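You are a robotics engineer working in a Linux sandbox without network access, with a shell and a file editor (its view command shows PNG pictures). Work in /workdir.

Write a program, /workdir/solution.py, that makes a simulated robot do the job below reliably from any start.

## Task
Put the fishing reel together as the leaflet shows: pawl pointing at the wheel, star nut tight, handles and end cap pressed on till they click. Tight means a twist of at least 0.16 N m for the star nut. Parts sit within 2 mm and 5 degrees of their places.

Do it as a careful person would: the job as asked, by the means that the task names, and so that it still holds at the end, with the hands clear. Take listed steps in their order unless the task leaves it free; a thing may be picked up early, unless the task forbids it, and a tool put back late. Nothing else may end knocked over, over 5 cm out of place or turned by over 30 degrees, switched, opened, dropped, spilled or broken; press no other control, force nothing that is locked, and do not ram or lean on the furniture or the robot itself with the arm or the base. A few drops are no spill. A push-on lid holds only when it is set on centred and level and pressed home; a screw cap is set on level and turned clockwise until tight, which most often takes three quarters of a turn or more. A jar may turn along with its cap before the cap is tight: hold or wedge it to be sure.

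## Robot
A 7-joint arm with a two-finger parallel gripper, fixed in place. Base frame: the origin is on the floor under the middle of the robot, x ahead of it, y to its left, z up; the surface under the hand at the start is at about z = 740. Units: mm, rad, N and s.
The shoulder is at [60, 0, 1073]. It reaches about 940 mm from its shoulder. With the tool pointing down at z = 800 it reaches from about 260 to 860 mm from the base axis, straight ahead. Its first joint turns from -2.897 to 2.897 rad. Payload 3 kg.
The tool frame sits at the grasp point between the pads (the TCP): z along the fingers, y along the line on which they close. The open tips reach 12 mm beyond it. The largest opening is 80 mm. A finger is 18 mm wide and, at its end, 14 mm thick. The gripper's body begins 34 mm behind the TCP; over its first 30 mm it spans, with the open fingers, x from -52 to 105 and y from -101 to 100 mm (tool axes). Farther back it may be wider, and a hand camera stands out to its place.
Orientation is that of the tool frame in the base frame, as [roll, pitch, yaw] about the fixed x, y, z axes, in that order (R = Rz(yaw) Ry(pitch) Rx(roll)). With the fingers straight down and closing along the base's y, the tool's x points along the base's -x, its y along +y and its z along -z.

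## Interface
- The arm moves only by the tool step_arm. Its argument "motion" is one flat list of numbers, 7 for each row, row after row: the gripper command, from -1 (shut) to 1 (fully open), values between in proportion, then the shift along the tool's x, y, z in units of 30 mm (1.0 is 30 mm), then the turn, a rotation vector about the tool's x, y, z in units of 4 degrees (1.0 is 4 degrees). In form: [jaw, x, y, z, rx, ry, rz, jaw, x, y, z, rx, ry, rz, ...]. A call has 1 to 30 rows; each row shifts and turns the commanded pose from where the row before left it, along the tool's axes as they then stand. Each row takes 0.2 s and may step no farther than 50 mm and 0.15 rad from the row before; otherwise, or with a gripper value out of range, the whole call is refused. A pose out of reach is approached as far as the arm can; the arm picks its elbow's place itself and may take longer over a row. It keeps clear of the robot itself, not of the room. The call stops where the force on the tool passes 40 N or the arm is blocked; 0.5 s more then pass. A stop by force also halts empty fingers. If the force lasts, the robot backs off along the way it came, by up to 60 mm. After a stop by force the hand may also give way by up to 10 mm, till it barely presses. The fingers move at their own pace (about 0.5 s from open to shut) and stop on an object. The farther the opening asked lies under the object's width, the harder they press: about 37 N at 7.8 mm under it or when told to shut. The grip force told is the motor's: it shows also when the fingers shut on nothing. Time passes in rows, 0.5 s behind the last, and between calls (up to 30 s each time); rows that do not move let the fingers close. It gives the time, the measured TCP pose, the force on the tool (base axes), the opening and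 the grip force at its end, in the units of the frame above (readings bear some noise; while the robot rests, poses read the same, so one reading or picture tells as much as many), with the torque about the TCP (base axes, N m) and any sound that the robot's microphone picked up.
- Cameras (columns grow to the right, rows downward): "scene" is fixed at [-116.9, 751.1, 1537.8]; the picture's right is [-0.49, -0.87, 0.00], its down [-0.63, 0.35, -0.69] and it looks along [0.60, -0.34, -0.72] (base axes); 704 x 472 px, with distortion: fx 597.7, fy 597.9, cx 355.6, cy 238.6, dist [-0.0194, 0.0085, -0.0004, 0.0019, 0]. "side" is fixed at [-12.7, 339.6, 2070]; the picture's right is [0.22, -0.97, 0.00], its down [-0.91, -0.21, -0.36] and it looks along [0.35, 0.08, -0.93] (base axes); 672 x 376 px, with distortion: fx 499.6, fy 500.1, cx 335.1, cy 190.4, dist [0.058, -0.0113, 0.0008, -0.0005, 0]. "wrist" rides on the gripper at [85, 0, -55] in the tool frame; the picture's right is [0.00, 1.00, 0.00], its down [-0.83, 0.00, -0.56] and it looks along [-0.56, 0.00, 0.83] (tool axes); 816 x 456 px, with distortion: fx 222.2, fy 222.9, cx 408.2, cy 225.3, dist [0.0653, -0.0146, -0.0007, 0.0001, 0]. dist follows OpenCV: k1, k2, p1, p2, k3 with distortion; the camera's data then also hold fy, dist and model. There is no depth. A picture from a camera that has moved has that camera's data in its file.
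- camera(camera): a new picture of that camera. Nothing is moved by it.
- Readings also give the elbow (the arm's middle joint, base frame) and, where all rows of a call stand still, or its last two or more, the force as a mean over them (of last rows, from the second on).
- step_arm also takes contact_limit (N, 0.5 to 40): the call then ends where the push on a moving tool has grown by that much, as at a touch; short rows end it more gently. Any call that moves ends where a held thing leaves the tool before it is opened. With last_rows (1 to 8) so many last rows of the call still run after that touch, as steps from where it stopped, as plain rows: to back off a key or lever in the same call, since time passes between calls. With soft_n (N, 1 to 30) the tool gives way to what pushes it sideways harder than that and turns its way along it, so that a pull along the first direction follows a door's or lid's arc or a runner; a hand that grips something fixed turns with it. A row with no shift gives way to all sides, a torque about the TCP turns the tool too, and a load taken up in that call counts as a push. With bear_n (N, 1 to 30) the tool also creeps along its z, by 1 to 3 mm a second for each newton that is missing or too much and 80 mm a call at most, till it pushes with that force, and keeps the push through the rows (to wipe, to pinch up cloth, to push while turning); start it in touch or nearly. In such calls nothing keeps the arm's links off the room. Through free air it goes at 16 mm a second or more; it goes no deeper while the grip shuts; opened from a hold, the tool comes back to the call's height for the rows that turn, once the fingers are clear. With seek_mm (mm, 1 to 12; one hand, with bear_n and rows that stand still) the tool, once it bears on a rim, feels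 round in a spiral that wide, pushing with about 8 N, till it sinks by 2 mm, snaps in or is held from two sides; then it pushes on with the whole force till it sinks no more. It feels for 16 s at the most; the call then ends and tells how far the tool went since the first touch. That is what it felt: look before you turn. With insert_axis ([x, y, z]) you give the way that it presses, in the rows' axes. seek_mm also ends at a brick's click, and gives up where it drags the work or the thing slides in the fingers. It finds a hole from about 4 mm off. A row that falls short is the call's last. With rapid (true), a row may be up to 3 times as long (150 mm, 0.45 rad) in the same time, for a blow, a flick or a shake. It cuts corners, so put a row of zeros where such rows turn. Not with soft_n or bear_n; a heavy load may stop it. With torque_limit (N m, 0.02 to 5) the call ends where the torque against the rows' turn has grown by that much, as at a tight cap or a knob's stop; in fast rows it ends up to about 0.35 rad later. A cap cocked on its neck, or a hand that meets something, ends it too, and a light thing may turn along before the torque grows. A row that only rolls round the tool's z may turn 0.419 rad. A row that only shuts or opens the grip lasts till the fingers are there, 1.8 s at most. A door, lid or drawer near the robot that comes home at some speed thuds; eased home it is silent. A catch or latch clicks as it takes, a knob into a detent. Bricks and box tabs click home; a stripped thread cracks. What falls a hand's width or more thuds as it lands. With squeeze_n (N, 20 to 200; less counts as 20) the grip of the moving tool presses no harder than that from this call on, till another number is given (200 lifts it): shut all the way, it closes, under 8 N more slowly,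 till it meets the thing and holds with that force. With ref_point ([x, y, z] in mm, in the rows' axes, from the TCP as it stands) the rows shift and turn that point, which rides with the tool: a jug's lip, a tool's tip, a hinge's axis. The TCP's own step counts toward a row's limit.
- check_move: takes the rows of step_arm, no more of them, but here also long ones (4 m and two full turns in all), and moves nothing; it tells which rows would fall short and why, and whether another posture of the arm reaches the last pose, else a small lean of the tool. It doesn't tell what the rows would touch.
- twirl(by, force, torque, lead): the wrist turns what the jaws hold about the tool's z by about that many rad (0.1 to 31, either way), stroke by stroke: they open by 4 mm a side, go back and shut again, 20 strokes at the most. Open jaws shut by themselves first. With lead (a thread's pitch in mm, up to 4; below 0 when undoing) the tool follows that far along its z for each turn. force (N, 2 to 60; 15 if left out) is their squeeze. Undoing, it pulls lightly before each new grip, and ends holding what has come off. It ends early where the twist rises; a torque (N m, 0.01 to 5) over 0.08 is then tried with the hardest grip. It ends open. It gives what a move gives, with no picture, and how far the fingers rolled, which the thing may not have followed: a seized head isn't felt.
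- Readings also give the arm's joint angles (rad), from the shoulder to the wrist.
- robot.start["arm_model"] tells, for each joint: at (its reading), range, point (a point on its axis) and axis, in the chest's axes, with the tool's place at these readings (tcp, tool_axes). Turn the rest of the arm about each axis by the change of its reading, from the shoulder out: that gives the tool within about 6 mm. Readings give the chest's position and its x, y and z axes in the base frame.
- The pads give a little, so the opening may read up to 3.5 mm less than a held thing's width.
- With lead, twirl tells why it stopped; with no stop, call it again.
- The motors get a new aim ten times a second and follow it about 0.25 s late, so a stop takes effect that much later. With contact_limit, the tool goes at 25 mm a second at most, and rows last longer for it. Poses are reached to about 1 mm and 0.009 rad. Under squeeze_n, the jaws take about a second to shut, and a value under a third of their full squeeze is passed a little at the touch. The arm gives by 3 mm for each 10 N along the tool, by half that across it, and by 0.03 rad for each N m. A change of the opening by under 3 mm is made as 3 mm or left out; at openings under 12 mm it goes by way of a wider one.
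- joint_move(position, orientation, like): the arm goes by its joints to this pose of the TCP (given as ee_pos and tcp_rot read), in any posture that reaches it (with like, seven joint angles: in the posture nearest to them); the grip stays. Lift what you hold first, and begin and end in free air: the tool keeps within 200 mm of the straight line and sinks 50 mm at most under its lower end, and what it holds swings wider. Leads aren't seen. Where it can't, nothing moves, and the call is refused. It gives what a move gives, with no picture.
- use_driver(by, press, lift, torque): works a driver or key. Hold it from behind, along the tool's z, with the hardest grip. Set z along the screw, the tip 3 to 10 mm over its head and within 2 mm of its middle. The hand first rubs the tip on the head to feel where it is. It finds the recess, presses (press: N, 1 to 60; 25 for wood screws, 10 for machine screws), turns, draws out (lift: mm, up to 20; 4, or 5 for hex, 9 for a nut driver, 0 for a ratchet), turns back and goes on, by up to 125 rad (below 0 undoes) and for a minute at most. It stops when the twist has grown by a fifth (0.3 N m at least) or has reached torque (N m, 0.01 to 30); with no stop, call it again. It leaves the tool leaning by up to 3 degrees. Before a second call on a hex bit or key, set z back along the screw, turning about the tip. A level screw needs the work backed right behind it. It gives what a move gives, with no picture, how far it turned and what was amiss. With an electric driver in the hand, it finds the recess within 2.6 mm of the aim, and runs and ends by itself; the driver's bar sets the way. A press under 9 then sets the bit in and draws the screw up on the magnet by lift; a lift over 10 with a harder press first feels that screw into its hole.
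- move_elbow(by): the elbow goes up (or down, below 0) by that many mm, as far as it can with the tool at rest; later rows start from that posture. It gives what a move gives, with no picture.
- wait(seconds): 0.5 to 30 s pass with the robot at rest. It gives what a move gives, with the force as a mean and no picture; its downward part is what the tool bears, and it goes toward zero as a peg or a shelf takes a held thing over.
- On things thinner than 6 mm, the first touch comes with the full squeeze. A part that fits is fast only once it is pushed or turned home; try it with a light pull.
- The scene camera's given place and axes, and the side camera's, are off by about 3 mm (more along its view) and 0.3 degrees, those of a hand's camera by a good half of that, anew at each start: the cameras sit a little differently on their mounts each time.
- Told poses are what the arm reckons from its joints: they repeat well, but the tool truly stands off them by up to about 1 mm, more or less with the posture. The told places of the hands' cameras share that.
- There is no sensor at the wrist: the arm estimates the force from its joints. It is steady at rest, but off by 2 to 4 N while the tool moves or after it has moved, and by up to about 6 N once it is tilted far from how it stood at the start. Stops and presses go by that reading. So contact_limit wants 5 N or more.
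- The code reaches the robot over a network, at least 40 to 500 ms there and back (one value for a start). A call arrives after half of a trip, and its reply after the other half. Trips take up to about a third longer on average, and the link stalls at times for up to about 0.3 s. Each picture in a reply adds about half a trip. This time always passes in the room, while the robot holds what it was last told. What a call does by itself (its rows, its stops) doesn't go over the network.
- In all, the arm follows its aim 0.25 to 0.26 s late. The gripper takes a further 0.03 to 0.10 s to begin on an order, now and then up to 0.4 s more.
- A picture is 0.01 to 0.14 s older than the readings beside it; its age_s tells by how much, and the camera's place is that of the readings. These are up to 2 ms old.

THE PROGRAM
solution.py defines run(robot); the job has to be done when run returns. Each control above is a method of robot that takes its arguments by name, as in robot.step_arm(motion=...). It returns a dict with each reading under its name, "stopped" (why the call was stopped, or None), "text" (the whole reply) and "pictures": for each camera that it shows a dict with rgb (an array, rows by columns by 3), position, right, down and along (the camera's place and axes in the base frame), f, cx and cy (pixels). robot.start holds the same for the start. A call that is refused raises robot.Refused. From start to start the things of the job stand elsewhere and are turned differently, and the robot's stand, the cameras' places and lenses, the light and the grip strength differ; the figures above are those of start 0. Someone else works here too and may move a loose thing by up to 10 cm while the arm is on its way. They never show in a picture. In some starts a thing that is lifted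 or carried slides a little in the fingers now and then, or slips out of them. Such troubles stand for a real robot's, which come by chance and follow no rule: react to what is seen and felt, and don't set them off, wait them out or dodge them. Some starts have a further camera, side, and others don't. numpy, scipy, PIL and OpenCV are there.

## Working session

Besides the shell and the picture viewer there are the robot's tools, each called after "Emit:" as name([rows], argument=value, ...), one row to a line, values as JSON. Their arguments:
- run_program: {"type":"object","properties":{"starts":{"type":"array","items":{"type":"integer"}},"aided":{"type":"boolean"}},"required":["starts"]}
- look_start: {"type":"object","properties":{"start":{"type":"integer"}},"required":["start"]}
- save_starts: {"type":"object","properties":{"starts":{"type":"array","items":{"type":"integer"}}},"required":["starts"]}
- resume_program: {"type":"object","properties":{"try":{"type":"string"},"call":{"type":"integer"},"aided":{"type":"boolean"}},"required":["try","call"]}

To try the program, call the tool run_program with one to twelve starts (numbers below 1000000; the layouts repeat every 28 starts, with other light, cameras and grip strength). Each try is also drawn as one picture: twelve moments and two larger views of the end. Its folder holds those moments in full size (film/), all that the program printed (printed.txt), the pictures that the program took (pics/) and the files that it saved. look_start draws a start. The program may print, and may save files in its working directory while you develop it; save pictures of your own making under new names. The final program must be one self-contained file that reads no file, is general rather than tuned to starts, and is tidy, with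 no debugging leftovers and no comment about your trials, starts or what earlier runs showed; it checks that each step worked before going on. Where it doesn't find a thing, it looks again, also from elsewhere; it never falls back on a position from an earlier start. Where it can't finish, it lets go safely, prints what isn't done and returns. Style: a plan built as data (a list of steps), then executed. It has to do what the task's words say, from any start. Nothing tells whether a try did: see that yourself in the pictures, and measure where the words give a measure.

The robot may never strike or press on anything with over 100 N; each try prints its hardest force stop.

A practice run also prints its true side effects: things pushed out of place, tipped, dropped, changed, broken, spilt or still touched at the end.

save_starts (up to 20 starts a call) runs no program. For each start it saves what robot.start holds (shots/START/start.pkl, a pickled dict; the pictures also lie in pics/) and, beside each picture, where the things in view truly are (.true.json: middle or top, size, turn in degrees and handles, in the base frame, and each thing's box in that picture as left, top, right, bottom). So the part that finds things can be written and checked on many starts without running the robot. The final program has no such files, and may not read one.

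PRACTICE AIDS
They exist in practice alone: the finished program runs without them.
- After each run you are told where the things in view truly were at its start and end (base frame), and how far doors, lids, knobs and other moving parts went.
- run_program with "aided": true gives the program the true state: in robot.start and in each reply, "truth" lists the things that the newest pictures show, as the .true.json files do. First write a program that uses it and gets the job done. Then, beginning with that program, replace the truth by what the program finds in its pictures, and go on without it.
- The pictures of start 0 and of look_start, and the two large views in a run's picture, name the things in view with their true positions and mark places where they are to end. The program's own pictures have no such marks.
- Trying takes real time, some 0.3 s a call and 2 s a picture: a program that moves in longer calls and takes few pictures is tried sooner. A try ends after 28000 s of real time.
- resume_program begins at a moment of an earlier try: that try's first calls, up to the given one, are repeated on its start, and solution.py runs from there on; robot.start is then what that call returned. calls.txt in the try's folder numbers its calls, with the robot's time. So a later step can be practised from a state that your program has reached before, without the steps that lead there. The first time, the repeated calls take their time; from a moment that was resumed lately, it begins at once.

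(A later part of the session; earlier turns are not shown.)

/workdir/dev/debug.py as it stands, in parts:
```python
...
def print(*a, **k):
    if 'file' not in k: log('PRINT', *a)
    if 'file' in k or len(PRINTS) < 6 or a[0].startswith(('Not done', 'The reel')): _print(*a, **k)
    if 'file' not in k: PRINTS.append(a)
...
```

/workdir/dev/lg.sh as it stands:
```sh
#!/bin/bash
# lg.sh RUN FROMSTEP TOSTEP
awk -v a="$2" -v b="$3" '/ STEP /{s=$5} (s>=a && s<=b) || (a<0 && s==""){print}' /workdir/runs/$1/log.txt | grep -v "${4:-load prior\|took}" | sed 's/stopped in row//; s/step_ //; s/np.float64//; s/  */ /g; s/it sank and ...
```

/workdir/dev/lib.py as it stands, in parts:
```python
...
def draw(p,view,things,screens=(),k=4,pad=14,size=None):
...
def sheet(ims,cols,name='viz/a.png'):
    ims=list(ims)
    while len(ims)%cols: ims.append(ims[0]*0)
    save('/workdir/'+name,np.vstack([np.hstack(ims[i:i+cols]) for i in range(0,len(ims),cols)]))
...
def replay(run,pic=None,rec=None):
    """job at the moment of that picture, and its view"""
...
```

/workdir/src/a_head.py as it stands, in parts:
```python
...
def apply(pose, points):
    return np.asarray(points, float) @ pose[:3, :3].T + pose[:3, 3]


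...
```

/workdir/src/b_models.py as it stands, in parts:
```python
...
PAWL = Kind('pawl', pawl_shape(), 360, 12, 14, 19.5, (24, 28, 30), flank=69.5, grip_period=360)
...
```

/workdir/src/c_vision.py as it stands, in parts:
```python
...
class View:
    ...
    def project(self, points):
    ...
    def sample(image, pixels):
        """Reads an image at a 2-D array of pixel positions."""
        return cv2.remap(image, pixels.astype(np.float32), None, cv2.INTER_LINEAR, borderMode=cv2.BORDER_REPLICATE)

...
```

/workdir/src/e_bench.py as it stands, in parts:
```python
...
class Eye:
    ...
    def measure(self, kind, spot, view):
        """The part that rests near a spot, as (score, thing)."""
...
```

Emit:
run_program(starts=[58,69,71,56,60,61,64,67,68,72,73,76], aided=true)

```text
start 58: the program ran to its end; ended at 991 s after 570 calls; force stops 0; side effects: none; picture: runs/034_start58/film.png
truly, at the start (base frame, mm): toothed click wheel middle [421.0, 534.0, 745.0], turned 89.0 degrees; ball bearing middle [424.0, 693.0, 759.0], turned -45.0 degrees; wooden spool middle [774.0, 266.0, 763.0], turned 158.0 degrees; ball bearing middle [495.0, 622.0, 759.0], turned -45.0 degrees; leather drag washer middle [459.0, 664.0, 756.0], turned -54.0 degrees; black drag collar middle [346.0, 465.0, 744.0], turned -167.0 degrees; red pawl middle [517.0, 362.0, 746.0], turned 91.0 degrees; star nut middle [296.0, 533.0, 746.0], turned -22.0 degrees; brass end cap middle [415.0, 398.0, 749.0], turned -11.0 degrees; cream handle middle [460.0, 260.0, 751.0], turned 120.0 degrees; cream handle middle [559.0, 145.0, 751.0], turned 87.0 degrees
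truly, at the end (base frame, mm): toothed click wheel middle [587.0, 474.0, 785.0], turned 84.0 degrees; ball bearing middle [587.0, 474.0, 839.0], turned -75.0 degrees; wooden spool middle [587.0, 473.0, 817.0], turned 135.0 degrees; ball bearing middle [587.0, 474.0, 794.0], turned -68.0 degrees; leather drag washer middle [587.0, 474.0, 845.0], turned -5.0 degrees; black drag collar middle [587.0, 474.0, 851.0], turned -173.0 degrees; red pawl middle [611.0, 449.0, 782.0], turned -45.0 degrees; star nut middle [587.0, 474.0, 863.0], turned -22.0 degrees; brass end cap middle [587.0, 474.0, 880.0], turned -17.0 degrees; cream handle middle [626.0, 435.0, 840.0], turned -103.0 degrees; cream handle middle [549.0, 511.0, 840.0], turned 103.0 degrees
pawl on the pawl pin: the part does not point the right way
spool on the spindle: the part does not go down to its seat
handle on the left pin: the handle slipped out of the fingers
handle on the left pin: the handle slipped out of the fingers
The reel is put together.
clock 991.4 real 1156 cpu 87

start 69: the program ran to its end; ended at 200 s after 131 calls; force stops 0; side effects: none; picture: runs/034_start69/film.png
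truly, at the start (base frame, mm): toothed click wheel middle [627.0, 135.0, 745.0], turned -171.0 degrees; ball bearing middle [690.0, 240.0, 759.0], turned -90.0 degrees; wooden spool middle [684.0, -317.0, 763.0], turned -165.0 degrees; ball bearing middle [690.0, 140.0, 759.0], turned -90.0 degrees; leather drag washer middle [701.0, 189.0, 757.0], turned -90.0 degrees; black drag collar middle [502.0, 94.0, 744.0], turned 6.0 degrees; red pawl middle [568.0, 113.0, 746.0], turned 86.0 degrees; star nut middle [586.0, 288.0, 746.0], turned -32.0 degrees; brass end cap middle [522.0, -193.0, 749.0], turned -125.0 degrees; cream handle middle [543.0, -306.0, 751.0], turned 22.0 degrees; cream handle middle [450.0, -284.0, 751.0], turned 100.0 degrees
truly, at the end (base frame, mm): toothed click wheel middle [650.0, -30.0, 785.0], turned 174.0 degrees; ball bearing middle [690.0, 138.0, 767.0], turned -77.0 degrees; wooden spool middle [684.0, -317.0, 763.0], turned -165.0 degrees; ball bearing middle [696.0, 139.0, 759.0], turned -72.0 degrees; leather drag washer middle [701.0, 189.0, 757.0], turned -90.0 degrees; black drag collar middle [502.0, 94.0, 744.0], turned 6.0 degrees; red pawl middle [650.0, -64.0, 782.0], turned -92.0 degrees; star nut middle [586.0, 288.0, 746.0], turned -32.0 degrees; brass end cap middle [522.0, -193.0, 749.0], turned -125.0 degrees; cream handle middle [543.0, -306.0, 751.0], turned 22.0 degrees; cream handle middle [450.0, -284.0, 751.0], turned 100.0 degrees
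bearing on the spindle: the bearing slipped out of the fingers
bearing on the spindle: the fingers did not close on the bearing
bearing on the spindle: the fingers did not close on the bearing
bearing on the spindle: the fingers did not close on the bearing
bearing on the spindle: the fingers did not close on the bearing
bearing on the spindle: the fingers did not close on the bearing
Not done: bearing on the spindle, spool on the spindle, bearing on the spindle, washer on the spindle, collar on the spindle, star nut on the spindle, handle on the right pin, handle on the left pin, end cap on the spindle
clock 199.6 real 221 cpu 38

start 71: the program ran to its end; ended at 537 s after 268 calls; force stops 0; side effects: none; picture: runs/034_start71/film.png
truly, at the start (base frame, mm): toothed click wheel middle [670.0, 74.0, 745.0], turned 36.0 degrees; ball bearing middle [740.0, 190.0, 759.0], turned -90.0 degrees; wooden spool middle [823.0, -419.0, 763.0], turned 44.0 degrees; ball bearing middle [740.0, 90.0, 759.0], turned -90.0 degrees; leather drag washer middle [740.0, 140.0, 757.0], turned -90.0 degrees; black drag collar middle [557.0, -75.0, 744.0], turned -69.0 degrees; red pawl middle [585.0, 70.0, 746.0], turned 90.0 degrees; star nut middle [475.0, 154.0, 746.0], turned 102.0 degrees; brass end cap middle [539.0, -172.0, 749.0], turned 95.0 degrees; cream handle middle [475.0, -125.0, 751.0], turned 177.0 degrees; cream handle middle [619.0, -373.0, 751.0], turned -50.0 degrees
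truly, at the end (base frame, mm): toothed click wheel middle [700.0, -80.0, 785.0], turned 21.0 degrees; ball bearing middle [700.0, -80.0, 838.0], turned -26.0 degrees; wooden spool middle [701.0, -80.0, 817.0], turned -90.0 degrees; ball bearing middle [700.0, -80.0, 794.0], turned -120.0 degrees; leather drag washer middle [740.0, 140.0, 757.0], turned -90.0 degrees; black drag collar middle [557.0, -75.0, 744.0], turned -69.0 degrees; red pawl middle [701.0, -115.0, 782.0], turned -91.0 degrees; star nut middle [475.0, 154.0, 746.0], turned 102.0 degrees; brass end cap middle [539.0, -172.0, 749.0], turned 95.0 degrees; cream handle middle [475.0, -125.0, 751.0], turned 177.0 degrees; cream handle middle [619.0, -373.0, 751.0], turned -50.0 degrees
spool on the spindle: no pose for freeing the spool is in reach
washer on the spindle: no pose for freeing the washer is in reach
washer on the spindle: no pose for freeing the washer is in reach
washer on the spindle: no pose for freeing the washer is in reach
washer on the spindle: no pose for freeing the washer is in reach
washer on the spindle: no pose for freeing the washer is in reach
Not done: washer on the spindle, collar on the spindle, star nut on the spindle, handle on the right pin, handle on the left pin, end cap on the spindle
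clock 536.8 real 616 cpu 127

start 56: the program ran to its end; ended at 352 s after 227 calls; force stops 0; side effects: none; picture: runs/034_start56/film.png
truly, at the start (base frame, mm): toothed click wheel middle [344.0, 559.0, 745.0], turned 113.0 degrees; ball bearing middle [354.0, 764.0, 759.0], turned -45.0 degrees; wooden spool middle [682.0, 403.0, 763.0], turned -46.0 degrees; ball bearing middle [424.0, 693.0, 759.0], turned -45.0 degrees; leather drag washer middle [393.0, 733.0, 757.0], turned -39.0 degrees; black drag collar middle [328.0, 401.0, 744.0], turned -135.0 degrees; red pawl middle [312.0, 633.0, 746.0], turned -130.0 degrees; star nut middle [196.0, 414.0, 746.0], turned 111.0 degrees; brass end cap middle [496.0, 296.0, 749.0], turned -105.0 degrees; cream handle middle [615.0, 274.0, 751.0], turned 30.0 degrees; cream handle middle [453.0, 210.0, 751.0], turned 105.0 degrees
truly, at the end (base frame, mm): toothed click wheel middle [516.0, 545.0, 785.0], turned 121.0 degrees; ball bearing middle [354.0, 764.0, 759.0], turned -45.0 degrees; wooden spool middle [682.0, 403.0, 763.0], turned -46.0 degrees; ball bearing middle [424.0, 693.0, 759.0], turned -45.0 degrees; leather drag washer middle [393.0, 733.0, 757.0], turned -39.0 degrees; black drag collar middle [328.0, 401.0, 744.0], turned -135.0 degrees; red pawl middle [229.0, 670.0, 746.0], turned -120.0 degrees; star nut middle [196.0, 414.0, 746.0], turned 111.0 degrees; brass end cap middle [496.0, 296.0, 749.0], turned -105.0 degrees; cream handle middle [615.0, 274.0, 751.0], turned 30.0 degrees; cream handle middle [453.0, 210.0, 751.0], turned 105.0 degrees
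pawl on the pawl pin: the fingers did not close on the pawl
pawl on the pawl pin: no pawl could be taken
pawl on the pawl pin: no pawl is seen
pawl on the pawl pin: no pawl is seen
pawl on the pawl pin: no pawl is seen
pawl on the pawl pin: no pawl is seen
Not done: pawl on the pawl pin, bearing on the spindle, spool on the spindle, bearing on the spindle, washer on the spindle, collar on the spindle, star nut on the spindle, handle on the right pin, handle on the left pin, end cap on the spindle
clock 351.5 real 394 cpu 66

start 60: the program ran to its end; ended at 782 s after 387 calls; force stops 0; side effects: none; picture: runs/034_start60/film.png
truly, at the start (base frame, mm): toothed click wheel middle [340.0, 649.0, 745.0], turned -111.0 degrees; ball bearing middle [354.0, 764.0, 759.0], turned -45.0 degrees; wooden spool middle [697.0, 450.0, 763.0], turned -59.0 degrees; ball bearing middle [424.0, 693.0, 759.0], turned -45.0 degrees; leather drag washer middle [397.0, 734.0, 757.0], turned -41.0 degrees; black drag collar middle [342.0, 471.0, 744.0], turned 96.0 degrees; red pawl middle [278.0, 437.0, 746.0], turned 71.0 degrees; star nut middle [253.0, 808.0, 746.0], turned 146.0 degrees; brass end cap middle [566.0, 338.0, 749.0], turned 167.0 degrees; cream handle middle [482.0, 247.0, 751.0], turned 77.0 degrees; cream handle middle [614.0, 366.0, 751.0], turned 128.0 degrees
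truly, at the end (base frame, mm): toothed click wheel middle [516.0, 544.0, 785.0], turned -141.0 degrees; ball bearing middle [516.0, 544.0, 794.0], turned -70.0 degrees; wooden spool middle [517.0, 544.0, 818.0], turned -46.0 degrees; ball bearing middle [516.0, 545.0, 839.0], turned -72.0 degrees; leather drag washer middle [516.0, 545.0, 845.0], turned -53.0 degrees; black drag collar middle [516.0, 545.0, 851.0], turned 96.0 degrees; red pawl middle [541.0, 520.0, 782.0], turned -46.0 degrees; star nut middle [516.0, 544.0, 862.0], turned 110.0 degrees; brass end cap middle [516.0, 544.0, 880.0], turned 177.0 degrees; cream handle middle [554.0, 506.0, 840.0], turned -106.0 degrees; cream handle middle [479.0, 583.0, 840.0], turned 172.0 degrees
The reel is put together.
clock 782.0 real 927 cpu 53

start 61: the program ran to its end; ended at 803 s after 375 calls; force stops 0; side effects: none; picture: runs/034_start61/film.png
truly, at the start (base frame, mm): toothed click wheel middle [712.0, 249.0, 745.0], turned -58.0 degrees; ball bearing middle [790.0, 390.0, 759.0], turned -90.0 degrees; wooden spool middle [783.0, -123.0, 763.0], turned -175.0 degrees; ball bearing middle [790.0, 290.0, 759.0], turned -90.0 degrees; leather drag washer middle [790.0, 340.0, 757.0], turned -90.0 degrees; black drag collar middle [610.0, 175.0, 744.0], turned 147.0 degrees; red pawl middle [577.0, 258.0, 746.0], turned -164.0 degrees; star nut middle [617.0, 316.0, 746.0], turned -18.0 degrees; brass end cap middle [583.0, -6.0, 749.0], turned 164.0 degrees; cream handle middle [627.0, -19.0, 751.0], turned -106.0 degrees; cream handle middle [479.0, -52.0, 751.0], turned -136.0 degrees
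truly, at the end (base frame, mm): toothed click wheel middle [750.0, 120.0, 785.0], turned -122.0 degrees; ball bearing middle [750.0, 120.0, 838.0], turned -112.0 degrees; wooden spool middle [750.0, 120.0, 818.0], turned -91.0 degrees; ball bearing middle [750.0, 120.0, 794.0], turned -90.0 degrees; leather drag washer middle [749.0, 120.0, 844.0], turned -96.0 degrees; black drag collar middle [750.0, 120.0, 851.0], turned 157.0 degrees; red pawl middle [750.0, 85.0, 782.0], turned -88.0 degrees; star nut middle [750.0, 120.0, 863.0], turned -50.0 degrees; brass end cap middle [750.0, 120.0, 880.0], turned 174.0 degrees; cream handle middle [751.0, 174.0, 839.0], turned 99.0 degrees; cream handle middle [749.0, 66.0, 840.0], turned -145.0 degrees
The reel is put together.
clock 802.7 real 941 cpu 51

start 64: the program ran to its end; ended at 716 s after 342 calls; force stops 0; side effects: none; picture: runs/034_start64/film.png
truly, at the start (base frame, mm): toothed click wheel middle [457.0, 555.0, 745.0], turned -169.0 degrees; ball bearing middle [424.0, 693.0, 759.0], turned -45.0 degrees; wooden spool middle [767.0, 353.0, 763.0], turned 82.0 degrees; ball bearing middle [495.0, 622.0, 759.0], turned -45.0 degrees; leather drag washer middle [461.0, 661.0, 757.0], turned -47.0 degrees; black drag collar middle [354.0, 699.0, 744.0], turned 169.0 degrees; red pawl middle [276.0, 493.0, 746.0], turned 64.0 degrees; star nut middle [363.0, 480.0, 746.0], turned 128.0 degrees; brass end cap middle [497.0, 240.0, 749.0], turned 84.0 degrees; cream handle middle [431.0, 307.0, 751.0], turned 99.0 degrees; cream handle middle [618.0, 288.0, 751.0], turned 60.0 degrees
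truly, at the end (base frame, mm): toothed click wheel middle [587.0, 473.0, 785.0], turned 171.0 degrees; ball bearing middle [587.0, 473.0, 794.0], turned -75.0 degrees; wooden spool middle [587.0, 474.0, 817.0], turned 135.0 degrees; ball bearing middle [587.0, 474.0, 838.0], turned -5.0 degrees; leather drag washer middle [587.0, 473.0, 844.0], turned -67.0 degrees; black drag collar middle [587.0, 473.0, 850.0], turned 179.0 degrees; red pawl middle [611.0, 450.0, 782.0], turned -43.0 degrees; star nut middle [587.0, 474.0, 862.0], turned 100.0 degrees; brass end cap middle [497.0, 240.0, 749.0], turned 84.0 degrees; cream handle middle [441.0, 331.0, 751.0], turned -157.0 degrees; cream handle middle [462.0, 363.0, 756.0], turned -143.0 degrees
handle on the right pin: the handle slipped out of the fingers
handle on the right pin: the handle slipped out of the fingers
handle on the right pin: the fingers landed on something beside the handle
handle on the right pin: the fingers landed on something beside the handle
handle on the right pin: the fingers landed on something beside the handle
handle on the right pin: the fingers landed on something beside the handle
Not done: handle on the right pin, handle on the left pin, end cap on the spindle
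clock 716.1 real 742 cpu 53

start 67: the program ran to its end; ended at 791 s after 450 calls; force stops 0; side effects: none; picture: runs/034_start67/film.png
truly, at the start (base frame, mm): toothed click wheel middle [484.0, 104.0, 745.0], turned -102.0 degrees; ball bearing middle [690.0, 290.0, 759.0], turned -90.0 degrees; wooden spool middle [580.0, -294.0, 763.0], turned -16.0 degrees; ball bearing middle [690.0, 190.0, 759.0], turned -90.0 degrees; leather drag washer middle [695.0, 246.0, 756.0], turned -90.0 degrees; black drag collar middle [521.0, 182.0, 744.0], turned 43.0 degrees; red pawl middle [385.0, 191.0, 746.0], turned 38.0 degrees; star nut middle [477.0, 310.0, 746.0], turned -147.0 degrees; brass end cap middle [649.0, -104.0, 749.0], turned 133.0 degrees; cream handle middle [526.0, -157.0, 751.0], turned -52.0 degrees; cream handle middle [442.0, -306.0, 751.0], turned 22.0 degrees
truly, at the end (base frame, mm): toothed click wheel middle [650.0, 20.0, 785.0], turned -110.0 degrees; ball bearing middle [650.0, 20.0, 839.0], turned -95.0 degrees; wooden spool middle [650.0, 19.0, 818.0], turned 89.0 degrees; ball bearing middle [650.0, 20.0, 794.0], turned -97.0 degrees; leather drag washer middle [650.0, 20.0, 845.0], turned -170.0 degrees; black drag collar middle [650.0, 20.0, 851.0], turned 38.0 degrees; star nut middle [650.0, 20.0, 862.0], turned -170.0 degrees; brass end cap middle [650.0, 20.0, 880.0], turned 54.0 degrees; cream handle middle [651.0, 73.0, 840.0], turned 121.0 degrees; cream handle middle [649.0, -35.0, 840.0], turned -98.0 degrees
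bearing on the spindle: the part does not go down to its seat
The reel is put together.
clock 791.3 real 932 cpu 71

start 68: the program ran to its end; ended at 864 s after 458 calls; force stops 0; side effects: none; picture: runs/034_start68/film.png
truly, at the start (base frame, mm): toothed click wheel middle [651.0, 227.0, 745.0], turned 49.0 degrees; ball bearing middle [740.0, 290.0, 759.0], turned -90.0 degrees; wooden spool middle [704.0, -322.0, 763.0], turned 95.0 degrees; ball bearing middle [740.0, 190.0, 759.0], turned -90.0 degrees; leather drag washer middle [754.0, 245.0, 757.0], turned -84.0 degrees; black drag collar middle [824.0, 97.0, 744.0], turned -89.0 degrees; red pawl middle [573.0, 80.0, 746.0], turned 158.0 degrees; star nut middle [474.0, 265.0, 746.0], turned 32.0 degrees; brass end cap middle [660.0, -177.0, 749.0], turned -70.0 degrees; cream handle middle [600.0, -200.0, 751.0], turned 100.0 degrees; cream handle middle [462.0, -247.0, 751.0], turned 19.0 degrees
truly, at the end (base frame, mm): toothed click wheel middle [700.0, 20.0, 785.0], turned -44.0 degrees; ball bearing middle [700.0, 20.0, 839.0], turned -13.0 degrees; wooden spool middle [700.0, 20.0, 818.0], turned 90.0 degrees; ball bearing middle [700.0, 20.0, 794.0], turned -110.0 degrees; leather drag washer middle [700.0, 21.0, 845.0], turned -162.0 degrees; black drag collar middle [700.0, 21.0, 851.0], turned -93.0 degrees; red pawl middle [700.0, -14.0, 782.0], turned -90.0 degrees; star nut middle [700.0, 20.0, 862.0], turned 9.0 degrees; brass end cap middle [700.0, 20.0, 880.0], turned -65.0 degrees; cream handle middle [700.0, 74.0, 840.0], turned -37.0 degrees; cream handle middle [700.0, -34.0, 840.0], turned -142.0 degrees
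click wheel on the spindle: the click wheel slipped out of the fingers
The reel is put together.
clock 864.0 real 999 cpu 78

start 72: the program ran to its end; ended at 835 s after 409 calls; force stops 0; side effects: none; picture: runs/034_start72/film.png
truly, at the start (base frame, mm): toothed click wheel middle [392.0, 453.0, 745.0], turned 148.0 degrees; ball bearing middle [429.0, 688.0, 758.0], turned -46.0 degrees; wooden spool middle [781.0, 274.0, 763.0], turned 63.0 degrees; ball bearing middle [495.0, 622.0, 759.0], turned -45.0 degrees; leather drag washer middle [463.0, 660.0, 757.0], turned -46.0 degrees; black drag collar middle [385.0, 598.0, 744.0], turned -163.0 degrees; red pawl middle [475.0, 425.0, 746.0], turned 114.0 degrees; star nut middle [295.0, 429.0, 746.0], turned 59.0 degrees; brass end cap middle [646.0, 240.0, 749.0], turned -43.0 degrees; cream handle middle [666.0, 180.0, 751.0], turned -59.0 degrees; cream handle middle [547.0, 152.0, 751.0], turned 107.0 degrees
truly, at the end (base frame, mm): toothed click wheel middle [587.0, 473.0, 785.0], turned 123.0 degrees; ball bearing middle [587.0, 474.0, 839.0], turned -140.0 degrees; wooden spool middle [588.0, 474.0, 818.0], turned 134.0 degrees; ball bearing middle [587.0, 474.0, 794.0], turned -51.0 degrees; leather drag washer middle [586.0, 474.0, 845.0], turned -71.0 degrees; black drag collar middle [586.0, 474.0, 851.0], turned -165.0 degrees; red pawl middle [611.0, 449.0, 782.0], turned -45.0 degrees; star nut middle [587.0, 474.0, 863.0], turned 40.0 degrees; brass end cap middle [587.0, 474.0, 880.0], turned -43.0 degrees; cream handle middle [625.0, 435.0, 840.0], turned -72.0 degrees; cream handle middle [550.0, 512.0, 840.0], turned 158.0 degrees
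pawl on the pawl pin: the pawl slipped out of the fingers
The reel is put together.
clock 834.8 real 962 cpu 58

start 73: the program ran to its end; ended at 721 s after 385 calls; force stops 0; side effects: none; picture: runs/034_start73/film.png
truly, at the start (base frame, mm): toothed click wheel middle [565.0, 138.0, 745.0], turned 146.0 degrees; ball bearing middle [690.0, 290.0, 759.0], turned -90.0 degrees; wooden spool middle [396.0, -61.0, 763.0], turned -169.0 degrees; ball bearing middle [690.0, 190.0, 759.0], turned -90.0 degrees; leather drag washer middle [695.0, 246.0, 756.0], turned -86.0 degrees; black drag collar middle [521.0, 50.0, 744.0], turned 30.0 degrees; red pawl middle [486.0, 184.0, 746.0], turned -114.0 degrees; star nut middle [384.0, 94.0, 746.0], turned 7.0 degrees; brass end cap middle [527.0, -2.0, 749.0], turned 179.0 degrees; cream handle middle [631.0, -133.0, 751.0], turned 44.0 degrees; cream handle middle [702.0, -270.0, 751.0], turned -136.0 degrees
truly, at the end (base frame, mm): toothed click wheel middle [650.0, 20.0, 785.0], turned -171.0 degrees; ball bearing middle [650.0, 20.0, 794.0], turned -111.0 degrees; wooden spool middle [650.0, 20.0, 818.0], turned -91.0 degrees; ball bearing middle [650.0, 20.0, 838.0], turned -112.0 degrees; leather drag washer middle [650.0, 21.0, 844.0], turned -164.0 degrees; black drag collar middle [650.0, 20.0, 851.0], turned 45.0 degrees; red pawl middle [650.0, -14.0, 782.0], turned -86.0 degrees; star nut middle [650.0, 20.0, 863.0], turned 0.0 degrees; brass end cap middle [650.0, 20.0, 880.0], turned 165.0 degrees; cream handle middle [649.0, -34.0, 840.0], turned -100.0 degrees; cream handle middle [651.0, 74.0, 839.0], turned 119.0 degrees
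click wheel on the spindle: the click wheel slipped out of the fingers
The reel is put together.
clock 720.9 real 858 cpu 59

start 76: the program ran to its end; ended at 715 s after 379 calls; force stops 0; side effects: none; picture: runs/034_start76/film.png
truly, at the start (base frame, mm): toothed click wheel middle [329.0, 514.0, 745.0], turned 25.0 degrees; ball bearing middle [389.0, 728.0, 759.0], turned -45.0 degrees; wooden spool middle [727.0, 417.0, 763.0], turned 48.0 degrees; ball bearing middle [460.0, 658.0, 759.0], turned -45.0 degrees; leather drag washer middle [424.0, 693.0, 757.0], turned -45.0 degrees; black drag collar middle [489.0, 708.0, 744.0], turned -26.0 degrees; red pawl middle [358.0, 420.0, 746.0], turned -59.0 degrees; star nut middle [175.0, 629.0, 746.0], turned 175.0 degrees; brass end cap middle [427.0, 370.0, 749.0], turned -158.0 degrees; cream handle middle [537.0, 342.0, 751.0], turned -161.0 degrees; cream handle middle [575.0, 271.0, 751.0], turned -68.0 degrees
truly, at the end (base frame, mm): toothed click wheel middle [552.0, 509.0, 785.0], turned 14.0 degrees; ball bearing middle [551.0, 509.0, 838.0], turned -58.0 degrees; wooden spool middle [552.0, 509.0, 818.0], turned 135.0 degrees; ball bearing middle [552.0, 509.0, 794.0], turned -48.0 degrees; leather drag washer middle [551.0, 509.0, 844.0], turned -58.0 degrees; black drag collar middle [551.0, 509.0, 851.0], turned -35.0 degrees; red pawl middle [576.0, 485.0, 782.0], turned -43.0 degrees; star nut middle [552.0, 509.0, 862.0], turned 170.0 degrees; brass end cap middle [552.0, 509.0, 880.0], turned -150.0 degrees; cream handle middle [590.0, 471.0, 840.0], turned -55.0 degrees; cream handle middle [514.0, 548.0, 840.0], turned 160.0 degrees
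The reel is put together.
clock 715.1 real 911 cpu 49
```

```bash
cd /workdir && X="load prior\|base \|took"; W=150 dev/lg.sh 034_start69 2 2 "$X" | sed -n 5,24p; echo; W=150 dev/lg.sh 034_start56 1 1 "$X" | head -42; echo; W=150 dev/lg.sh 034_start64 8 8 "$X" | head -40
```

```text
 74 p16 112s plan mounting [650.3 -30.6 849. 0. -0.1] 
 75 p16 115s [671.2 121.8 916.7] F [-0.2 1.4 1.6] w 0.0 8: the held thing left the tool ['heard: thud'] 
 75 p16 115s PRINT bearing on the spindle: the bearing slipped out of the fingers
 76 p16 115s plan viewing [650.4 -30.6 926. 0. 0. ] 
 78 p17 117s inspect 0.12 None None
 79 p17 117s plan grasp [671.3 121.8 761.5 75. 0. ] (True,)
 81 p18 123s measure bearing 0.01 [661.2 129.9 760.7] lean 88 ERR [-28.8 -9.1 -6.3] tilt 0 dyaw 80
 81 p18 123s measure bearing 0.7 [694. 147.6 760.7] lean 88 ERR [-1. 10.6 1.7] tilt 0 dyaw 139
 81 p18 123s measure bearing 0.01 [661.8 173.2 760.7] lean 88 ERR [-28.2 34.2 -6.3] tilt 0 dyaw 80
 81 p18 123s plan grasp None (True,)
 81 p18 123s plan grasp None (False,)
 83 p18 123s plan tipping (array([694. , 147.6, 779.8, -24.3, 0. ]), array([656.7, 255.9, 779.8, 89.7, 0. ])) 
 90 p18 140s PRINT bearing on the spindle: the fingers did not close on the bearing
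 90 p18 140s plan grasp None (True,)
 90 p18 140s plan grasp None (False,)
 91 p18 140s plan viewing [694. 147.6 805.7 0. 0. ] 
 93 p19 143s measure bearing 0.68 [693.1 136.4 768.2] lean 87 ERR [ 3.1 -1.6 1.2] tilt 0 dyaw 69
 93 p19 143s plan grasp None (True,)
 93 p19 143s plan grasp None (False,)
 95 p19 143s plan tipping (array([693.1, 136.4, 787.3, 82.3, 0. ]), array([654.7, 254.5, 779.8, 89.6, 0. ])) 

 40 p11 65s STEP 1 pawl on the pawl pin
 41 p11 65s plan grasp [307.9 629.3 759.6 52.1 28. ] (True,)
 43 p12 68s measure pawl 0.19 [312.2 633.2 746. ] lean 0 ERR [0.2 0.2 0. ] tilt 0 dyaw 0.2 yaw 5
 43 p12 68s measure pawl 0.19 [312.2 633.2 746. ] lean 0 ERR [0.2 0.2 0. ] tilt 0 dyaw 0.2 yaw 5
 43 p12 68s measure pawl 0.0 None
 52 p15 80s sight {'pawl': [[308.0, 629.0, 740.0], [672.0, 449.0, 740.0]]}
 53 p15 80s plan grasp [308.1 628.7 759.6 53.7 28. ] (True,)
 55 p16 86s measure pawl 0.11 [311.9 633.3 746. ] lean 0 ERR [-0.1 0.3 0. ] tilt 0 dyaw 0.5 yaw 5
 55 p16 86s measure pawl 0.11 [311.9 633.3 746. ] lean 0 ERR [-0.1 0.3 0. ] tilt 0 dyaw 0.4 yaw 5
 55 p16 86s measure pawl 0.0 None
 55 p16 86s plan grasp None (True,)
 55 p16 86s plan grasp None (False,)
 56 p16 86s plan viewing [672.3 448.8 821. 60. 25. ] 
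 58 p17 92s measure pawl 0.02 [659.8 467.2 746. ] lean 0 ERR [ 347.8 -165.8 0. ] tilt 0 dyaw 44.3 yaw 5
 67 p20 104s sight {'pawl': [[306.0, 631.0, 741.0], [411.0, 680.0, 748.0]]}
 68 p20 104s plan grasp [306.1 630.5 760.2 49.4 28. ] (True,)
 70 p21 110s measure pawl 0.39 [313.6 636.1 746. ] lean 0 ERR [1.6 3.1 0. ] tilt 0 dyaw 0.3 yaw 5
 70 p21 110s measure pawl 0.39 [313.6 636.1 746. ] lean 0 ERR [1.6 3.1 0. ] tilt 0 dyaw 0.3 yaw 5
 71 p21 110s plan grasp [309.4 631. 759.5 50.3 28. ] (True,)
 76 p21 117s PRINT pawl on the pawl pin: the fingers did not close on the pawl
 77 p21 117s plan grasp [309.4 631. 759.5 50.3 28. ] (True,)
 79 p22 119s measure pawl 0.0 [326.1 648.6 746. ] lean 0 ERR [ 97.1 -21.4 0. ] tilt 0 dyaw -0.2 yaw 15
 79 p22 119s measure pawl 0.74 [229. 673.2 746. ] lean 0 ERR [-0. 3.2 0. ] tilt 0 dyaw -0.1 yaw 15
 80 p22 119s plan grasp [225.7 667.6 759.5 59.9 28. ] (True,)
 82 p23 122s measure pawl 0.02 [230.3 673.7 746. ] lean 0 ERR [1.3 3.7 0. ] tilt 0 dyaw -0.4 yaw 15
 82 p23 122s measure pawl 0.02 [230.3 673.7 746. ] lean 0 ERR [1.3 3.7 0. ] tilt 0 dyaw -0.4 yaw 15
 83 p23 122s plan grasp [410.5 680.3 769.6 12.8 30. ] (True,)
 85 p24 126s measure pawl 0.01 [416. 690.1 753.5] lean 0 ERR [187. 20.1 7.5] tilt 0 dyaw 16.5 yaw 15
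 85 p24 126s measure pawl 0.0 None
 91 p26 137s sight {'pawl': [[227.0, 665.0, 742.0], [426.0, 690.0, 755.0]]}
 92 p26 137s plan grasp [226.5 665.4 761.8 60. 28. ] (True,)
 94 p27 143s measure pawl 0.02 [230.2 673. 746. ] lean 0 ERR [1.2 3. 0. ] tilt 0 dyaw -0.2 yaw 15
 94 p27 143s measure pawl 0.02 [230.2 673. 746. ] lean 0 ERR [1.2 3. 0. ] tilt 0 dyaw -0.2 yaw 15
 95 p27 143s plan grasp [425.9 689.6 774.7 120.3 26. ] (True,)
 97 p28 147s measure pawl 0.26 [430.2 701.6 753.5] lean 0 ERR [201.2 31.6 7.5] tilt 0 dyaw -53.6 yaw 15
 97 p28 147s measure pawl 0.16 [426.1 688. 761. ] lean 0 ERR [197.1 18. 15. ] tilt 0 dyaw -178.9 yaw 15
 97 p28 147s measure pawl 0.0 [406.6 677.5 753.5] lean 0 ERR [177.6 7.5 7.5] tilt 0 dyaw -125.7 yaw 15
106 p31 161s sight {'pawl': [[225.0, 667.0, 741.0]]}
107 p31 161s plan grasp [224.9 666.5 760. 60.5 28. ] (True,)
109 p32 166s measure pawl 0.01 [230.4 673.2 746. ] lean 0 ERR [1.4 3.2 0. ] tilt 0 dyaw -0.4 yaw 15
109 p32 166s measure pawl 0.01 [230.4 673.2 746. ] lean 0 ERR [1.4 3.2 0. ] tilt 0 dyaw -0.4 yaw 15
118 p35 177s sight {'pawl': [[226.0, 666.0, 742.0], [674.0, 451.0, 740.0]]}

241 p40 556s STEP 8 handle on the right pin
241 p40 556s plan grasp None (True,)
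242 p40 556s plan grasp [616. 282. 753.5 59.8 0. ] (False,)
244 p41 561s measure handle 0.8 [618.1 287.1 751.4] lean 88 ERR [ 0.1 -0.9 0.4] tilt 88 dyaw -0
244 p41 561s plan grasp None (True,)
245 p41 561s plan grasp [614.5 281. 753.5 59.6 0. ] (False,)
249 p41 569s [614.7 280.6 752. ] F [-1.3 0.4 2.6] w 33.0 5: TOUCH 
252 p41 571s plan parking [600. 225. 752.3 0. 2.2] 
257 p41 582s [599.7 225.2 752.4] F [0.2 0.1 2.9] w 21.8 14: TOUCH 
257 p41 582s release [ -3.3 -209.1 -88.4]
260 p41 584s plan grasp [600. 225.2 757.6 179.9 -35.1] (True,)
262 p42 591s measure handle 0.79 [608.5 231. 751.4] lean 87 ERR [0.5 0. 0.4] tilt 86 dyaw -81
263 p42 591s plan grasp [601.5 230.9 757.5 181.4 -32.5] (True,)
267 p42 600s [600.9 230.9 755. ] F [ 3.6 -0.1 3. ] w 32.6 6: TOUCH 
270 p42 602s plan mounting [626.9 431.3 847.3 110. 54.7] 
271 p42 606s [616.8 345.2 886.6] F [ 0.4 -1.3 0. ] w 0.0 14: the held thing left the tool ['heard: thud'] 
271 p42 606s PRINT handle on the right pin: the handle slipped out of the fingers
272 p42 606s plan viewing [625.8 434.3 886.5 120. 0. ] 
274 p43 609s inspect 0.13 None None
275 p43 609s plan grasp [625.9 337.9 762.5 120. 30. ] (True,)
277 p44 613s measure handle 0.0 [624.4 338.5 751.4] lean 87 ERR [130.4 3.5 0.4] tilt 88 dyaw 103
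277 p44 613s measure handle 0.65 [495.5 334.7 751.4] lean 88 ERR [ 1.5 -0.3 0.4] tilt 88 dyaw 95
277 p44 613s measure handle 0.04 [605.8 410.1 838.2] lean 0 ERR [111.8 75.1 87.2] tilt 88
278 p44 613s plan grasp [490.8 329.5 757.1 227.9 -25.5] (True,)
280 p45 621s measure handle 0.69 [493.4 335. 751.4] lean 87 ERR [-0.6 -0. 0.4] tilt 88 dyaw 93
281 p45 621s plan grasp [488.5 330. 757.1 225.7 -25.5] (True,)
286 p45 630s [487.9 329.9 754.8] F [2.6 1.2 3.6] w 32.6 6: TOUCH 
289 p45 633s plan mounting [626.7 431.2 847.1 110. 61.9] 
290 p45 635s [491.7 332.5 885.8] F [ 1.1 -0.1 0.8] w 0.0 5: the held thing left the tool 
290 p45 635s PRINT handle on the right pin: the handle slipped out of the fingers
291 p45 635s plan viewing [625.6 434.1 886.5 120. 0. ] 
293 p46 641s inspect 0.1 None None
294 p46 641s plan grasp [508.5 347.9 762.5 45. 22. ] (True,)
296 p47 647s measure handle 0.0 [519.8 340.2 755.5] lean 0 ERR [ 57.8 -19.8 -0.5] tilt 180
296 p47 647s measure handle 0.42 [463.3 366.4 751.4] lean 88 ERR [ 1.3 6.4 -4.6] tilt 180 dyaw 44
296 p47 647s measure handle 0.71 [431.4 306.5 751.4] lean 87 ERR [ 0.4 -0.5 0.4] tilt 88 dyaw -0
296 p47 647s plan grasp None (True,)
297 p47 647s plan grasp [432.5 299.6 753.5 98.8 0. ] (False,)
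299 p48 652s measure handle 0.8 [431.7 306.6 751.4] lean 88 ERR [ 0.7 -0.4 0.4] tilt 88 dyaw -0
299 p48 652s plan grasp None (True,)
```

```bash
cd /workdir && X="load prior\|base \|took"; W=150 dev/lg.sh 034_start71 3 3 "$X" | head -24; echo; W=150 dev/lg.sh 034_start71 5 5 "$X" | head -12;  W=200 dev/lg.sh 034_start71 -1 -1 | grep survey; echo; W=150 dev/lg.sh 034_start58 1 1 "$X\|plan" | tail -22; W=150 dev/lg.sh 034_start73 1 1 "$X\|plan" | tail -5
```

```text
119 p22 203s STEP 3 spool on the spindle
120 p22 203s plan grasp [556.6 -75.4 753.5 -0. 0. ] (True,)
121 p22 203s plan grasp [ 539. -172.2 755.2 -15. -2. ] (True,)
121 p22 203s plan grasp None (True,)
122 p22 203s plan grasp [ 823.4 -420.1 787.9 148.4 -36. ] (False,)
124 p23 210s measure spool 0.55 [ 825.4 -418.4 763.5] lean 0 ERR [2.4 0.6 0.5] tilt 0 dyaw 0.8 yaw 44
124 p23 210s plan grasp None (True,)
124 p23 210s plan grasp None (False,)
130 p23 210s plan dragging None 
130 p23 210s PRINT spool on the spindle: no pose for freeing the spool is in reach
131 p23 210s plan grasp [556.6 -75.4 753.5 -0. 0. ] (True,)
132 p23 210s plan grasp [ 539. -172.2 755.2 -15. -2. ] (True,)
142 p26 233s sight {'spool': [[822.0, -421.0, 743.0], [754.0, 104.0, 748.0]]}
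142 p26 233s plan grasp None (True,)
143 p26 233s plan grasp [ 822.4 -420.8 789.1 148.3 -36. ] (False,)
145 p27 242s measure spool 0.49 [ 823.6 -418. 763.5] lean 0 ERR [0.6 1. 0.5] tilt 0 dyaw -1.7 yaw 44
145 p27 242s plan grasp None (True,)
146 p27 242s plan grasp [ 823.6 -418. 786. 147.3 -36. ] (False,)
153 p27 253s plan parking [ 575. -275. 786.8 0. -35.9] 
155 p27 264s [ 575.2 -275.2 786. ] F [ 1.1 0.6 -0.3] w 40.5 14: TOUCH 
155 p27 264s release [-125.3 -195.3 -140.8]
158 p27 266s plan grasp [ 575.4 -275.2 785.2 -14.9 -0.1] (True,)
160 p28 270s measure spool 0.78 [ 574.7 -274.5 763.8] lean 0 ERR [-0.3 0.5 0.8] tilt 0 dyaw 0.3 yaw 75
161 p28 270s plan grasp [ 574.7 -274.4 786.3 -14.7 0.2] (True,)

210 p35 360s STEP 5 washer on the spindle
210 p35 360s plan grasp None (True,)
210 p35 360s plan grasp None (False,)
211 p35 360s plan viewing [740.7 139.3 832.5 0. 0. ] 
213 p36 365s measure washer 0.79 [740.7 140.2 757. ] lean 0 ERR [0.7 0.2 0. ] tilt 0
213 p36 365s plan grasp None (True,)
213 p36 365s plan grasp None (False,)
213 p36 365s plan dragging None 
213 p36 365s PRINT washer on the spindle: no pose for freeing the washer is in reach
222 p39 386s sight {'washer': [[741.0, 139.0, 755.0], [627.0, -153.0, 767.0]]}
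222 p39 386s plan grasp None (True,)
222 p39 386s plan grasp None (False,)
 29 p10 44s survey base [701.4 -81.2 740. ] -0.3 leaflet [144.7 119.8 0. ] {'spool': 1, ' wheel': 1, 'pawl': 1, 'earing': 2, 'washer': 1, 'collar': 1, 'ar nut': 1, 'handle': 2, 'nd cap': 2} cam [-1.8 

 67 p16 115s [575. 250.7 759.4] F [1.7 0.7 1.3] w 12.7 14: TOUCH 
 67 p16 115s release [ -41.7 -194.6 -45.9]
 72 p17 124s measure pawl 0.7 [568.6 255.2 746. ] lean 0 ERR [-1.4 0.2 0. ] tilt 0 dyaw 0.7 yaw 96
 75 p18 127s measure pawl 0.7 [568.1 254.7 746. ] lean 0 ERR [-1.9 -0.3 0. ] tilt 0 dyaw 0.8 yaw 96
 86 p19 140s load [0.51, 0.54] [ 8.6 0.7 16.3] [613.2 448.7 815.7] lean 0 ERR [-0.8 -0.3 1.7] tilt 0 dyaw 3.2 yaw 86
 89 p19 146s [615.9 444.2 796.1] F [-0.3 0. 2.4] w 13.5 3: TOUCH 
 90 p20 146s load [0.59, 0.53] [ 8.4 0.9 16. ] [610.9 448.4 784.1] lean 0 ERR [-1.1 -0.6 2.1] tilt 0 dyaw 1.4 yaw 86
 90 p20 146s release [-0.5 -0.3 -7.5]
 93 p21 149s inspect 0.72 2.1 [611. 448.7 783.6] lean 0 ERR [-1. -0.3 1.6] tilt 0 dyaw -0.1 yaw 86
100 p22 157s inspect 0.72 1.8 [611. 448.9 783.4] lean 1 ERR [-1. -0.1 1.4] tilt 0 dyaw -0.3 yaw 86
108 p23 167s inspect 0.71 1.4 [610.8 448.9 783. ] lean 1 ERR [-1.2 -0.1 1. ] tilt 0 dyaw -0.2 yaw 87
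116 p24 177s inspect 0.74 1.6 [610.9 449.1 783.1] lean 0 ERR [-1.1 0.1 1.1] tilt 0 dyaw -0.1 yaw 87
128 p25 190s inspect 0.72 1.8 [610.8 449.1 783.4] lean 1 ERR [-1.2 0.1 1.4] tilt 0 dyaw 0.2 yaw 86
140 p26 204s inspect 0.66 1.6 [610.9 449.3 783.1] lean 0 ERR [-1.1 0.3 1.1] tilt 0 dyaw 0.8 yaw 86
147 p27 212s inspect 0.72 1.6 [610.8 449.2 783.1] lean 0 ERR [-1.2 0.2 1.1] tilt 0 dyaw -0.5 yaw 86
147 p27 212s PRINT pawl on the pawl pin: the part does not point the right way
150 p28 216s inspect 0.78 0.2 [611.4 449.5 781.8] lean 1 ERR [-0.6 0.5 -0.2] tilt 0 dyaw 0.6 yaw 86
151 p29 216s inspect 0.77 0.4 [611.4 449.5 782. ] lean 0 ERR [-0.6 0.5 -0. ] tilt 0 dyaw 0.1 yaw 86
162 p30 230s inspect 0.68 1.9 [610.7 448.9 783.4] lean 1 ERR [-1.3 -0.1 1.4] tilt 0 dyaw 0.6 yaw 86
171 p31 241s inspect 0.7 1.9 [610.6 448.9 783.4] lean 0 ERR [-1.4 -0.1 1.4] tilt 0 dyaw -0.7 yaw 86
179 p32 252s inspect 0.62 1.7 [610.7 449.1 783.2] lean 1 ERR [-1.3 0.1 1.2] tilt 0 dyaw 0.1 yaw 87
186 p33 261s inspect 0.69 1.9 [610.3 448.7 783.4] lean 0 ERR [-0.7 -0.3 1.4] tilt 0 dyaw -0.5 yaw 91
 65 p15 106s load [0.57, 0.67] [ 8.8 0.1 18.1] [650. -16.9 813.7] lean 1 ERR [-0. -3.9 -0.3] tilt 0 dyaw -2.0 yaw 94
 70 p15 114s [649.7 -24.9 796.2] F [-0.3 -1.3 0.6] w 13.2 3: TOUCH 
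 71 p16 114s load [0.67, 0.61] [ 8.9 0.1 18.3] [649.4 -17.9 781.7] lean 1 ERR [-0.6 -3.9 -0.3] tilt 0 dyaw -2.3 yaw 94
 71 p16 114s release [-0.4 -0.7 -9.6]
 74 p17 116s inspect 0.69 0.0 [649.9 -17.4 781.4] lean 1 ERR [-0.1 -3.4 -0.6] tilt 0 dyaw -1.5 yaw 94
```

```bash
cd /workdir && X="load prior\|base \|took"; W=150 dev/lg.sh 034_start58 3 3 "$X" | grep -A30 release | tail -n 22; echo;  W=150 dev/lg.sh 034_start67 2 4 "$X" | grep -B14 -A6 "PRINT"; grep -h "load .*dyaw" runs/0[23][459]_*/log.txt | grep " yaw [89]" | sed 's/.*dyaw//' | tr '\n' ';'; cd dev; cat > t34.py <<'EOF'
from lib import *
ims=[]
for p,c in ((12,(308,629)),(21,(308,629)),(22,(226,665)),(23,(226,665))):
    j,v=replay('034_start56',p); s,t=j.eye.measure(PAWL,np.array([*c,746.]),v); P=apply(t.pose,PAWL.shape.paints[0][1]); print(s,(v.sample(v.tones,v.project(P[None]))-v.table_tone).mean((0,1)))
    ims+= [draw(v.p,v,[t],[],size=380,pad=30)]
for run,p in (('034_start69',18),('034_start69',19),('034_start64',47),('034_start71',36)):
    j,v=replay(run,p); ims.append(cv2.resize(v.p['rgb'][::-1,::-1][38:418,218:598],(380,380)))
sheet(ims,4)
EOF
python3 t34.py
```

```text
248 p39 360s measure spool 0.13 [775.8 231.1 763.5] lean 0 ERR [ 1.8 -34.9 0.5] tilt 0 dyaw 37.1 yaw -67
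249 p39 360s plan grasp [775.5 266.7 786.3 21.4 12.1] (True,)
256 p39 371s plan mounting [586.6 473.1 849. 0.1 12.2] 
258 p40 375s load [0.74, 0.74] [ 9.7 -0. 42. ] [586.9 473.4 928.1] lean 0 ERR [ 0.9 -0.6 2.1] tilt 0 dyaw -0.4 yaw -90
263 p41 387s load [0.74, 0.74] [ 9.8 0.1 42.3] [587.3 473.9 829.2] lean 0 ERR [ 1.3 -0.1 2.2] tilt 0 dyaw -0.0 yaw -90
263 p41 387s release [ 0.7 0.7 -74.3]
266 p42 390s inspect 0.61 2.9 [586.9 472.5 820.4] lean 0 ERR [-0.1 -0.5 2.4] tilt 0 dyaw 1.3 yaw -90
267 p43 390s inspect 0.62 2.9 [586.9 472.5 820.4] lean 0 ERR [-0.1 -0.5 2.4] tilt 0 dyaw 1.3 yaw -90
268 p43 390s plan pressing [586.6 473. 849. 40. 0. ] 
272 p43 406s [586.6 473.4 851.9] F [-1.6 -2.7 11. ] w 15.5 
273 p43 407s [586.6 473.4 851.9] F [-3. -3.9 14.9] w 15.5 
274 p43 408s [586.6 473.4 851.9] F [-4. -4.8 18.2] w 15.5 
275 p43 409s [586.6 473.4 851.9] F [-5.1 -5.9 21.7] w 15.5 
276 p43 410s [586.6 473.4 851.9] F [-6.1 -6.9 25.1] w 15.5 
277 p43 411s [586.7 473.5 851.9] F [-7.3 -8. 28.8] w 15.5 
278 p43 412s [586.7 473.5 851.9] F [-8.4 -9.1 32.1] w 15.5 
279 p43 412s [586.7 473.5 851.9] F [-7.4 -9.5 35.2] w 15.5 
280 p43 414s pressed 2.9
280 p43 414s PRINT spool on the spindle: the part does not go down to its seat
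281 p43 414s plan viewing [586.6 473. 926. 30. 0. ] 
283 p44 416s inspect 0.75 2.3 [587.8 473.1 819.8] lean 0 ERR [-0.2 0.1 2.8] tilt 0 dyaw -0.4 yaw -89
284 p45 416s inspect 0.76 2.3 [587.8 473.1 819.8] lean 0 ERR [-0.2 0.1 2.8] tilt 0 dyaw -0.3 yaw -89

141 p22 203s [653.9 22.4 866.4] F [-3.7 0.2 24.5] w 15.6 
142 p22 204s [654. 22.3 864.5] F [-4.4 0. 25.7] w 15.6 
143 p22 205s [654. 22.4 862. ] F [-4.2 -0.4 25.3] w 15.6 
144 p22 206s [653.9 22.3 859.4] F [-4.2 -0.5 25.1] w 15.6 
145 p22 207s [654.2 22.2 857. ] F [-3.4 -1.2 24.8] w 15.6 
146 p22 207s [654. 22.4 855.9] F [-3. -0.6 25.7] w 15.6 
147 p22 208s [653.9 22.4 853.8] F [-3.1 -0.4 25.3] w 15.6 
148 p22 209s [653.9 22.5 851.6] F [-2.9 -0.6 24.3] w 15.6 
149 p22 210s [654. 22.3 849.3] F [-3.6 0.2 23.5] w 15.6 
150 p22 210s [653.9 22.4 847.2] F [-3.3 0.1 22.6] w 15.6 
151 p22 211s [654. 22.3 845.5] F [-2.6 -0.1 23.9] w 15.6 
152 p22 212s [654. 22.4 843. ] F [-1.8 0.5 23.3] w 15.6 
153 p22 213s [654.1 22.3 840.6] F [-2.9 -0.1 23.5] w 15.6 
154 p22 214s pressed 27.8
154 p22 214s PRINT bearing on the spindle: the part does not go down to its seat
155 p22 214s plan viewing [650.5 19.5 926. 0. 0. ] 
157 p23 218s inspect 0.73 29.0 [650.7 20. 823. ] lean 1 ERR [ 0.7 -0. -0. ] tilt 7
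158 p24 218s inspect 0.75 28.9 [650.7 20.1 822.9] lean 1 ERR [ 0.7 0.1 -0.1] tilt 7
159 p24 218s plan pressing [652.2 21.6 812.8 50. -47. ] 
163 p24 230s [652.7 21.8 825.3] F [ 0.1 -1.3 0.7] w 15.2 30: TOUCH 
166 p24 233s [652.9 21.8 822.7] F [-3.6 -0.4 11.5] w 15.6 
 20.3 yaw 91; 0.3 yaw 90; 0.4 yaw 89; 0.2 yaw 90; 19.6 yaw 91; -0.2 yaw 90; 24.8 yaw 90; -0.2 yaw 90; -1.6 yaw 92; 2.0 yaw 93; 0.6 yaw 90; 3.0 yaw 89; 0.4 yaw 89; -2.0 yaw 92; 0.4 yaw 90; -0.3 yaw 90; 1.7 yaw 88; -1.1 yaw 89; -1.0 yaw 92; -1.5 yaw 92; 0.4 yaw 89; 0.2 yaw 89; 1.6 yaw 88; -0.2 yaw 88; 2.1 yaw 90; 1.6 yaw 90; 0.8 yaw 89; 0.0 yaw 89; 2.2 yaw 89; 0.1 yaw 89; 0.7 yaw 90; -0.1 yaw 91; 0.2 yaw 89; -0.8 yaw 91; 0.6 yaw 91; 0.5 yaw 90; -0.6 yaw 90; 1.1 yaw 9; -0.5 yaw 91; -1.1 yaw 92; 0.3 yaw 89; -0.6 yaw 91; -1.0 yaw 91; 0.2 yaw 90; 3.2 yaw 86; 1.4 yaw 86; 7.9 yaw 80; -0.3 yaw 90; -1.2 yaw 92; -1.1 yaw 92; -0.5 yaw 90; 0.3 yaw 90; -1.4 yaw 92; -1.4 yaw 92; -0.0 yaw 90; 0.5 yaw 90; -0.1 yaw 90; 0.1 yaw 90; -0.2 yaw 90; 1.4 yaw 88; 2.1 yaw 88; 0.6 yaw 89; -0.3 yaw 89; 0.3 yaw 90; 0.2 yaw 91; -2.0 yaw 94; -2.3 yaw 94; 0.5 yaw 89; -2.1 yaw 92; -2.1 yaw 92; 0.2 yaw 89;0.19164115354756633 [ 0.77 -0.06  0.4 ]
0.39333175187125685 [ 0.83 -0.06  0.26]
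0.7368421052631579 [ 1.21 -0.05 -0.08]
0.016798161784044027 [ 0.56 -0.04  0.67]
```

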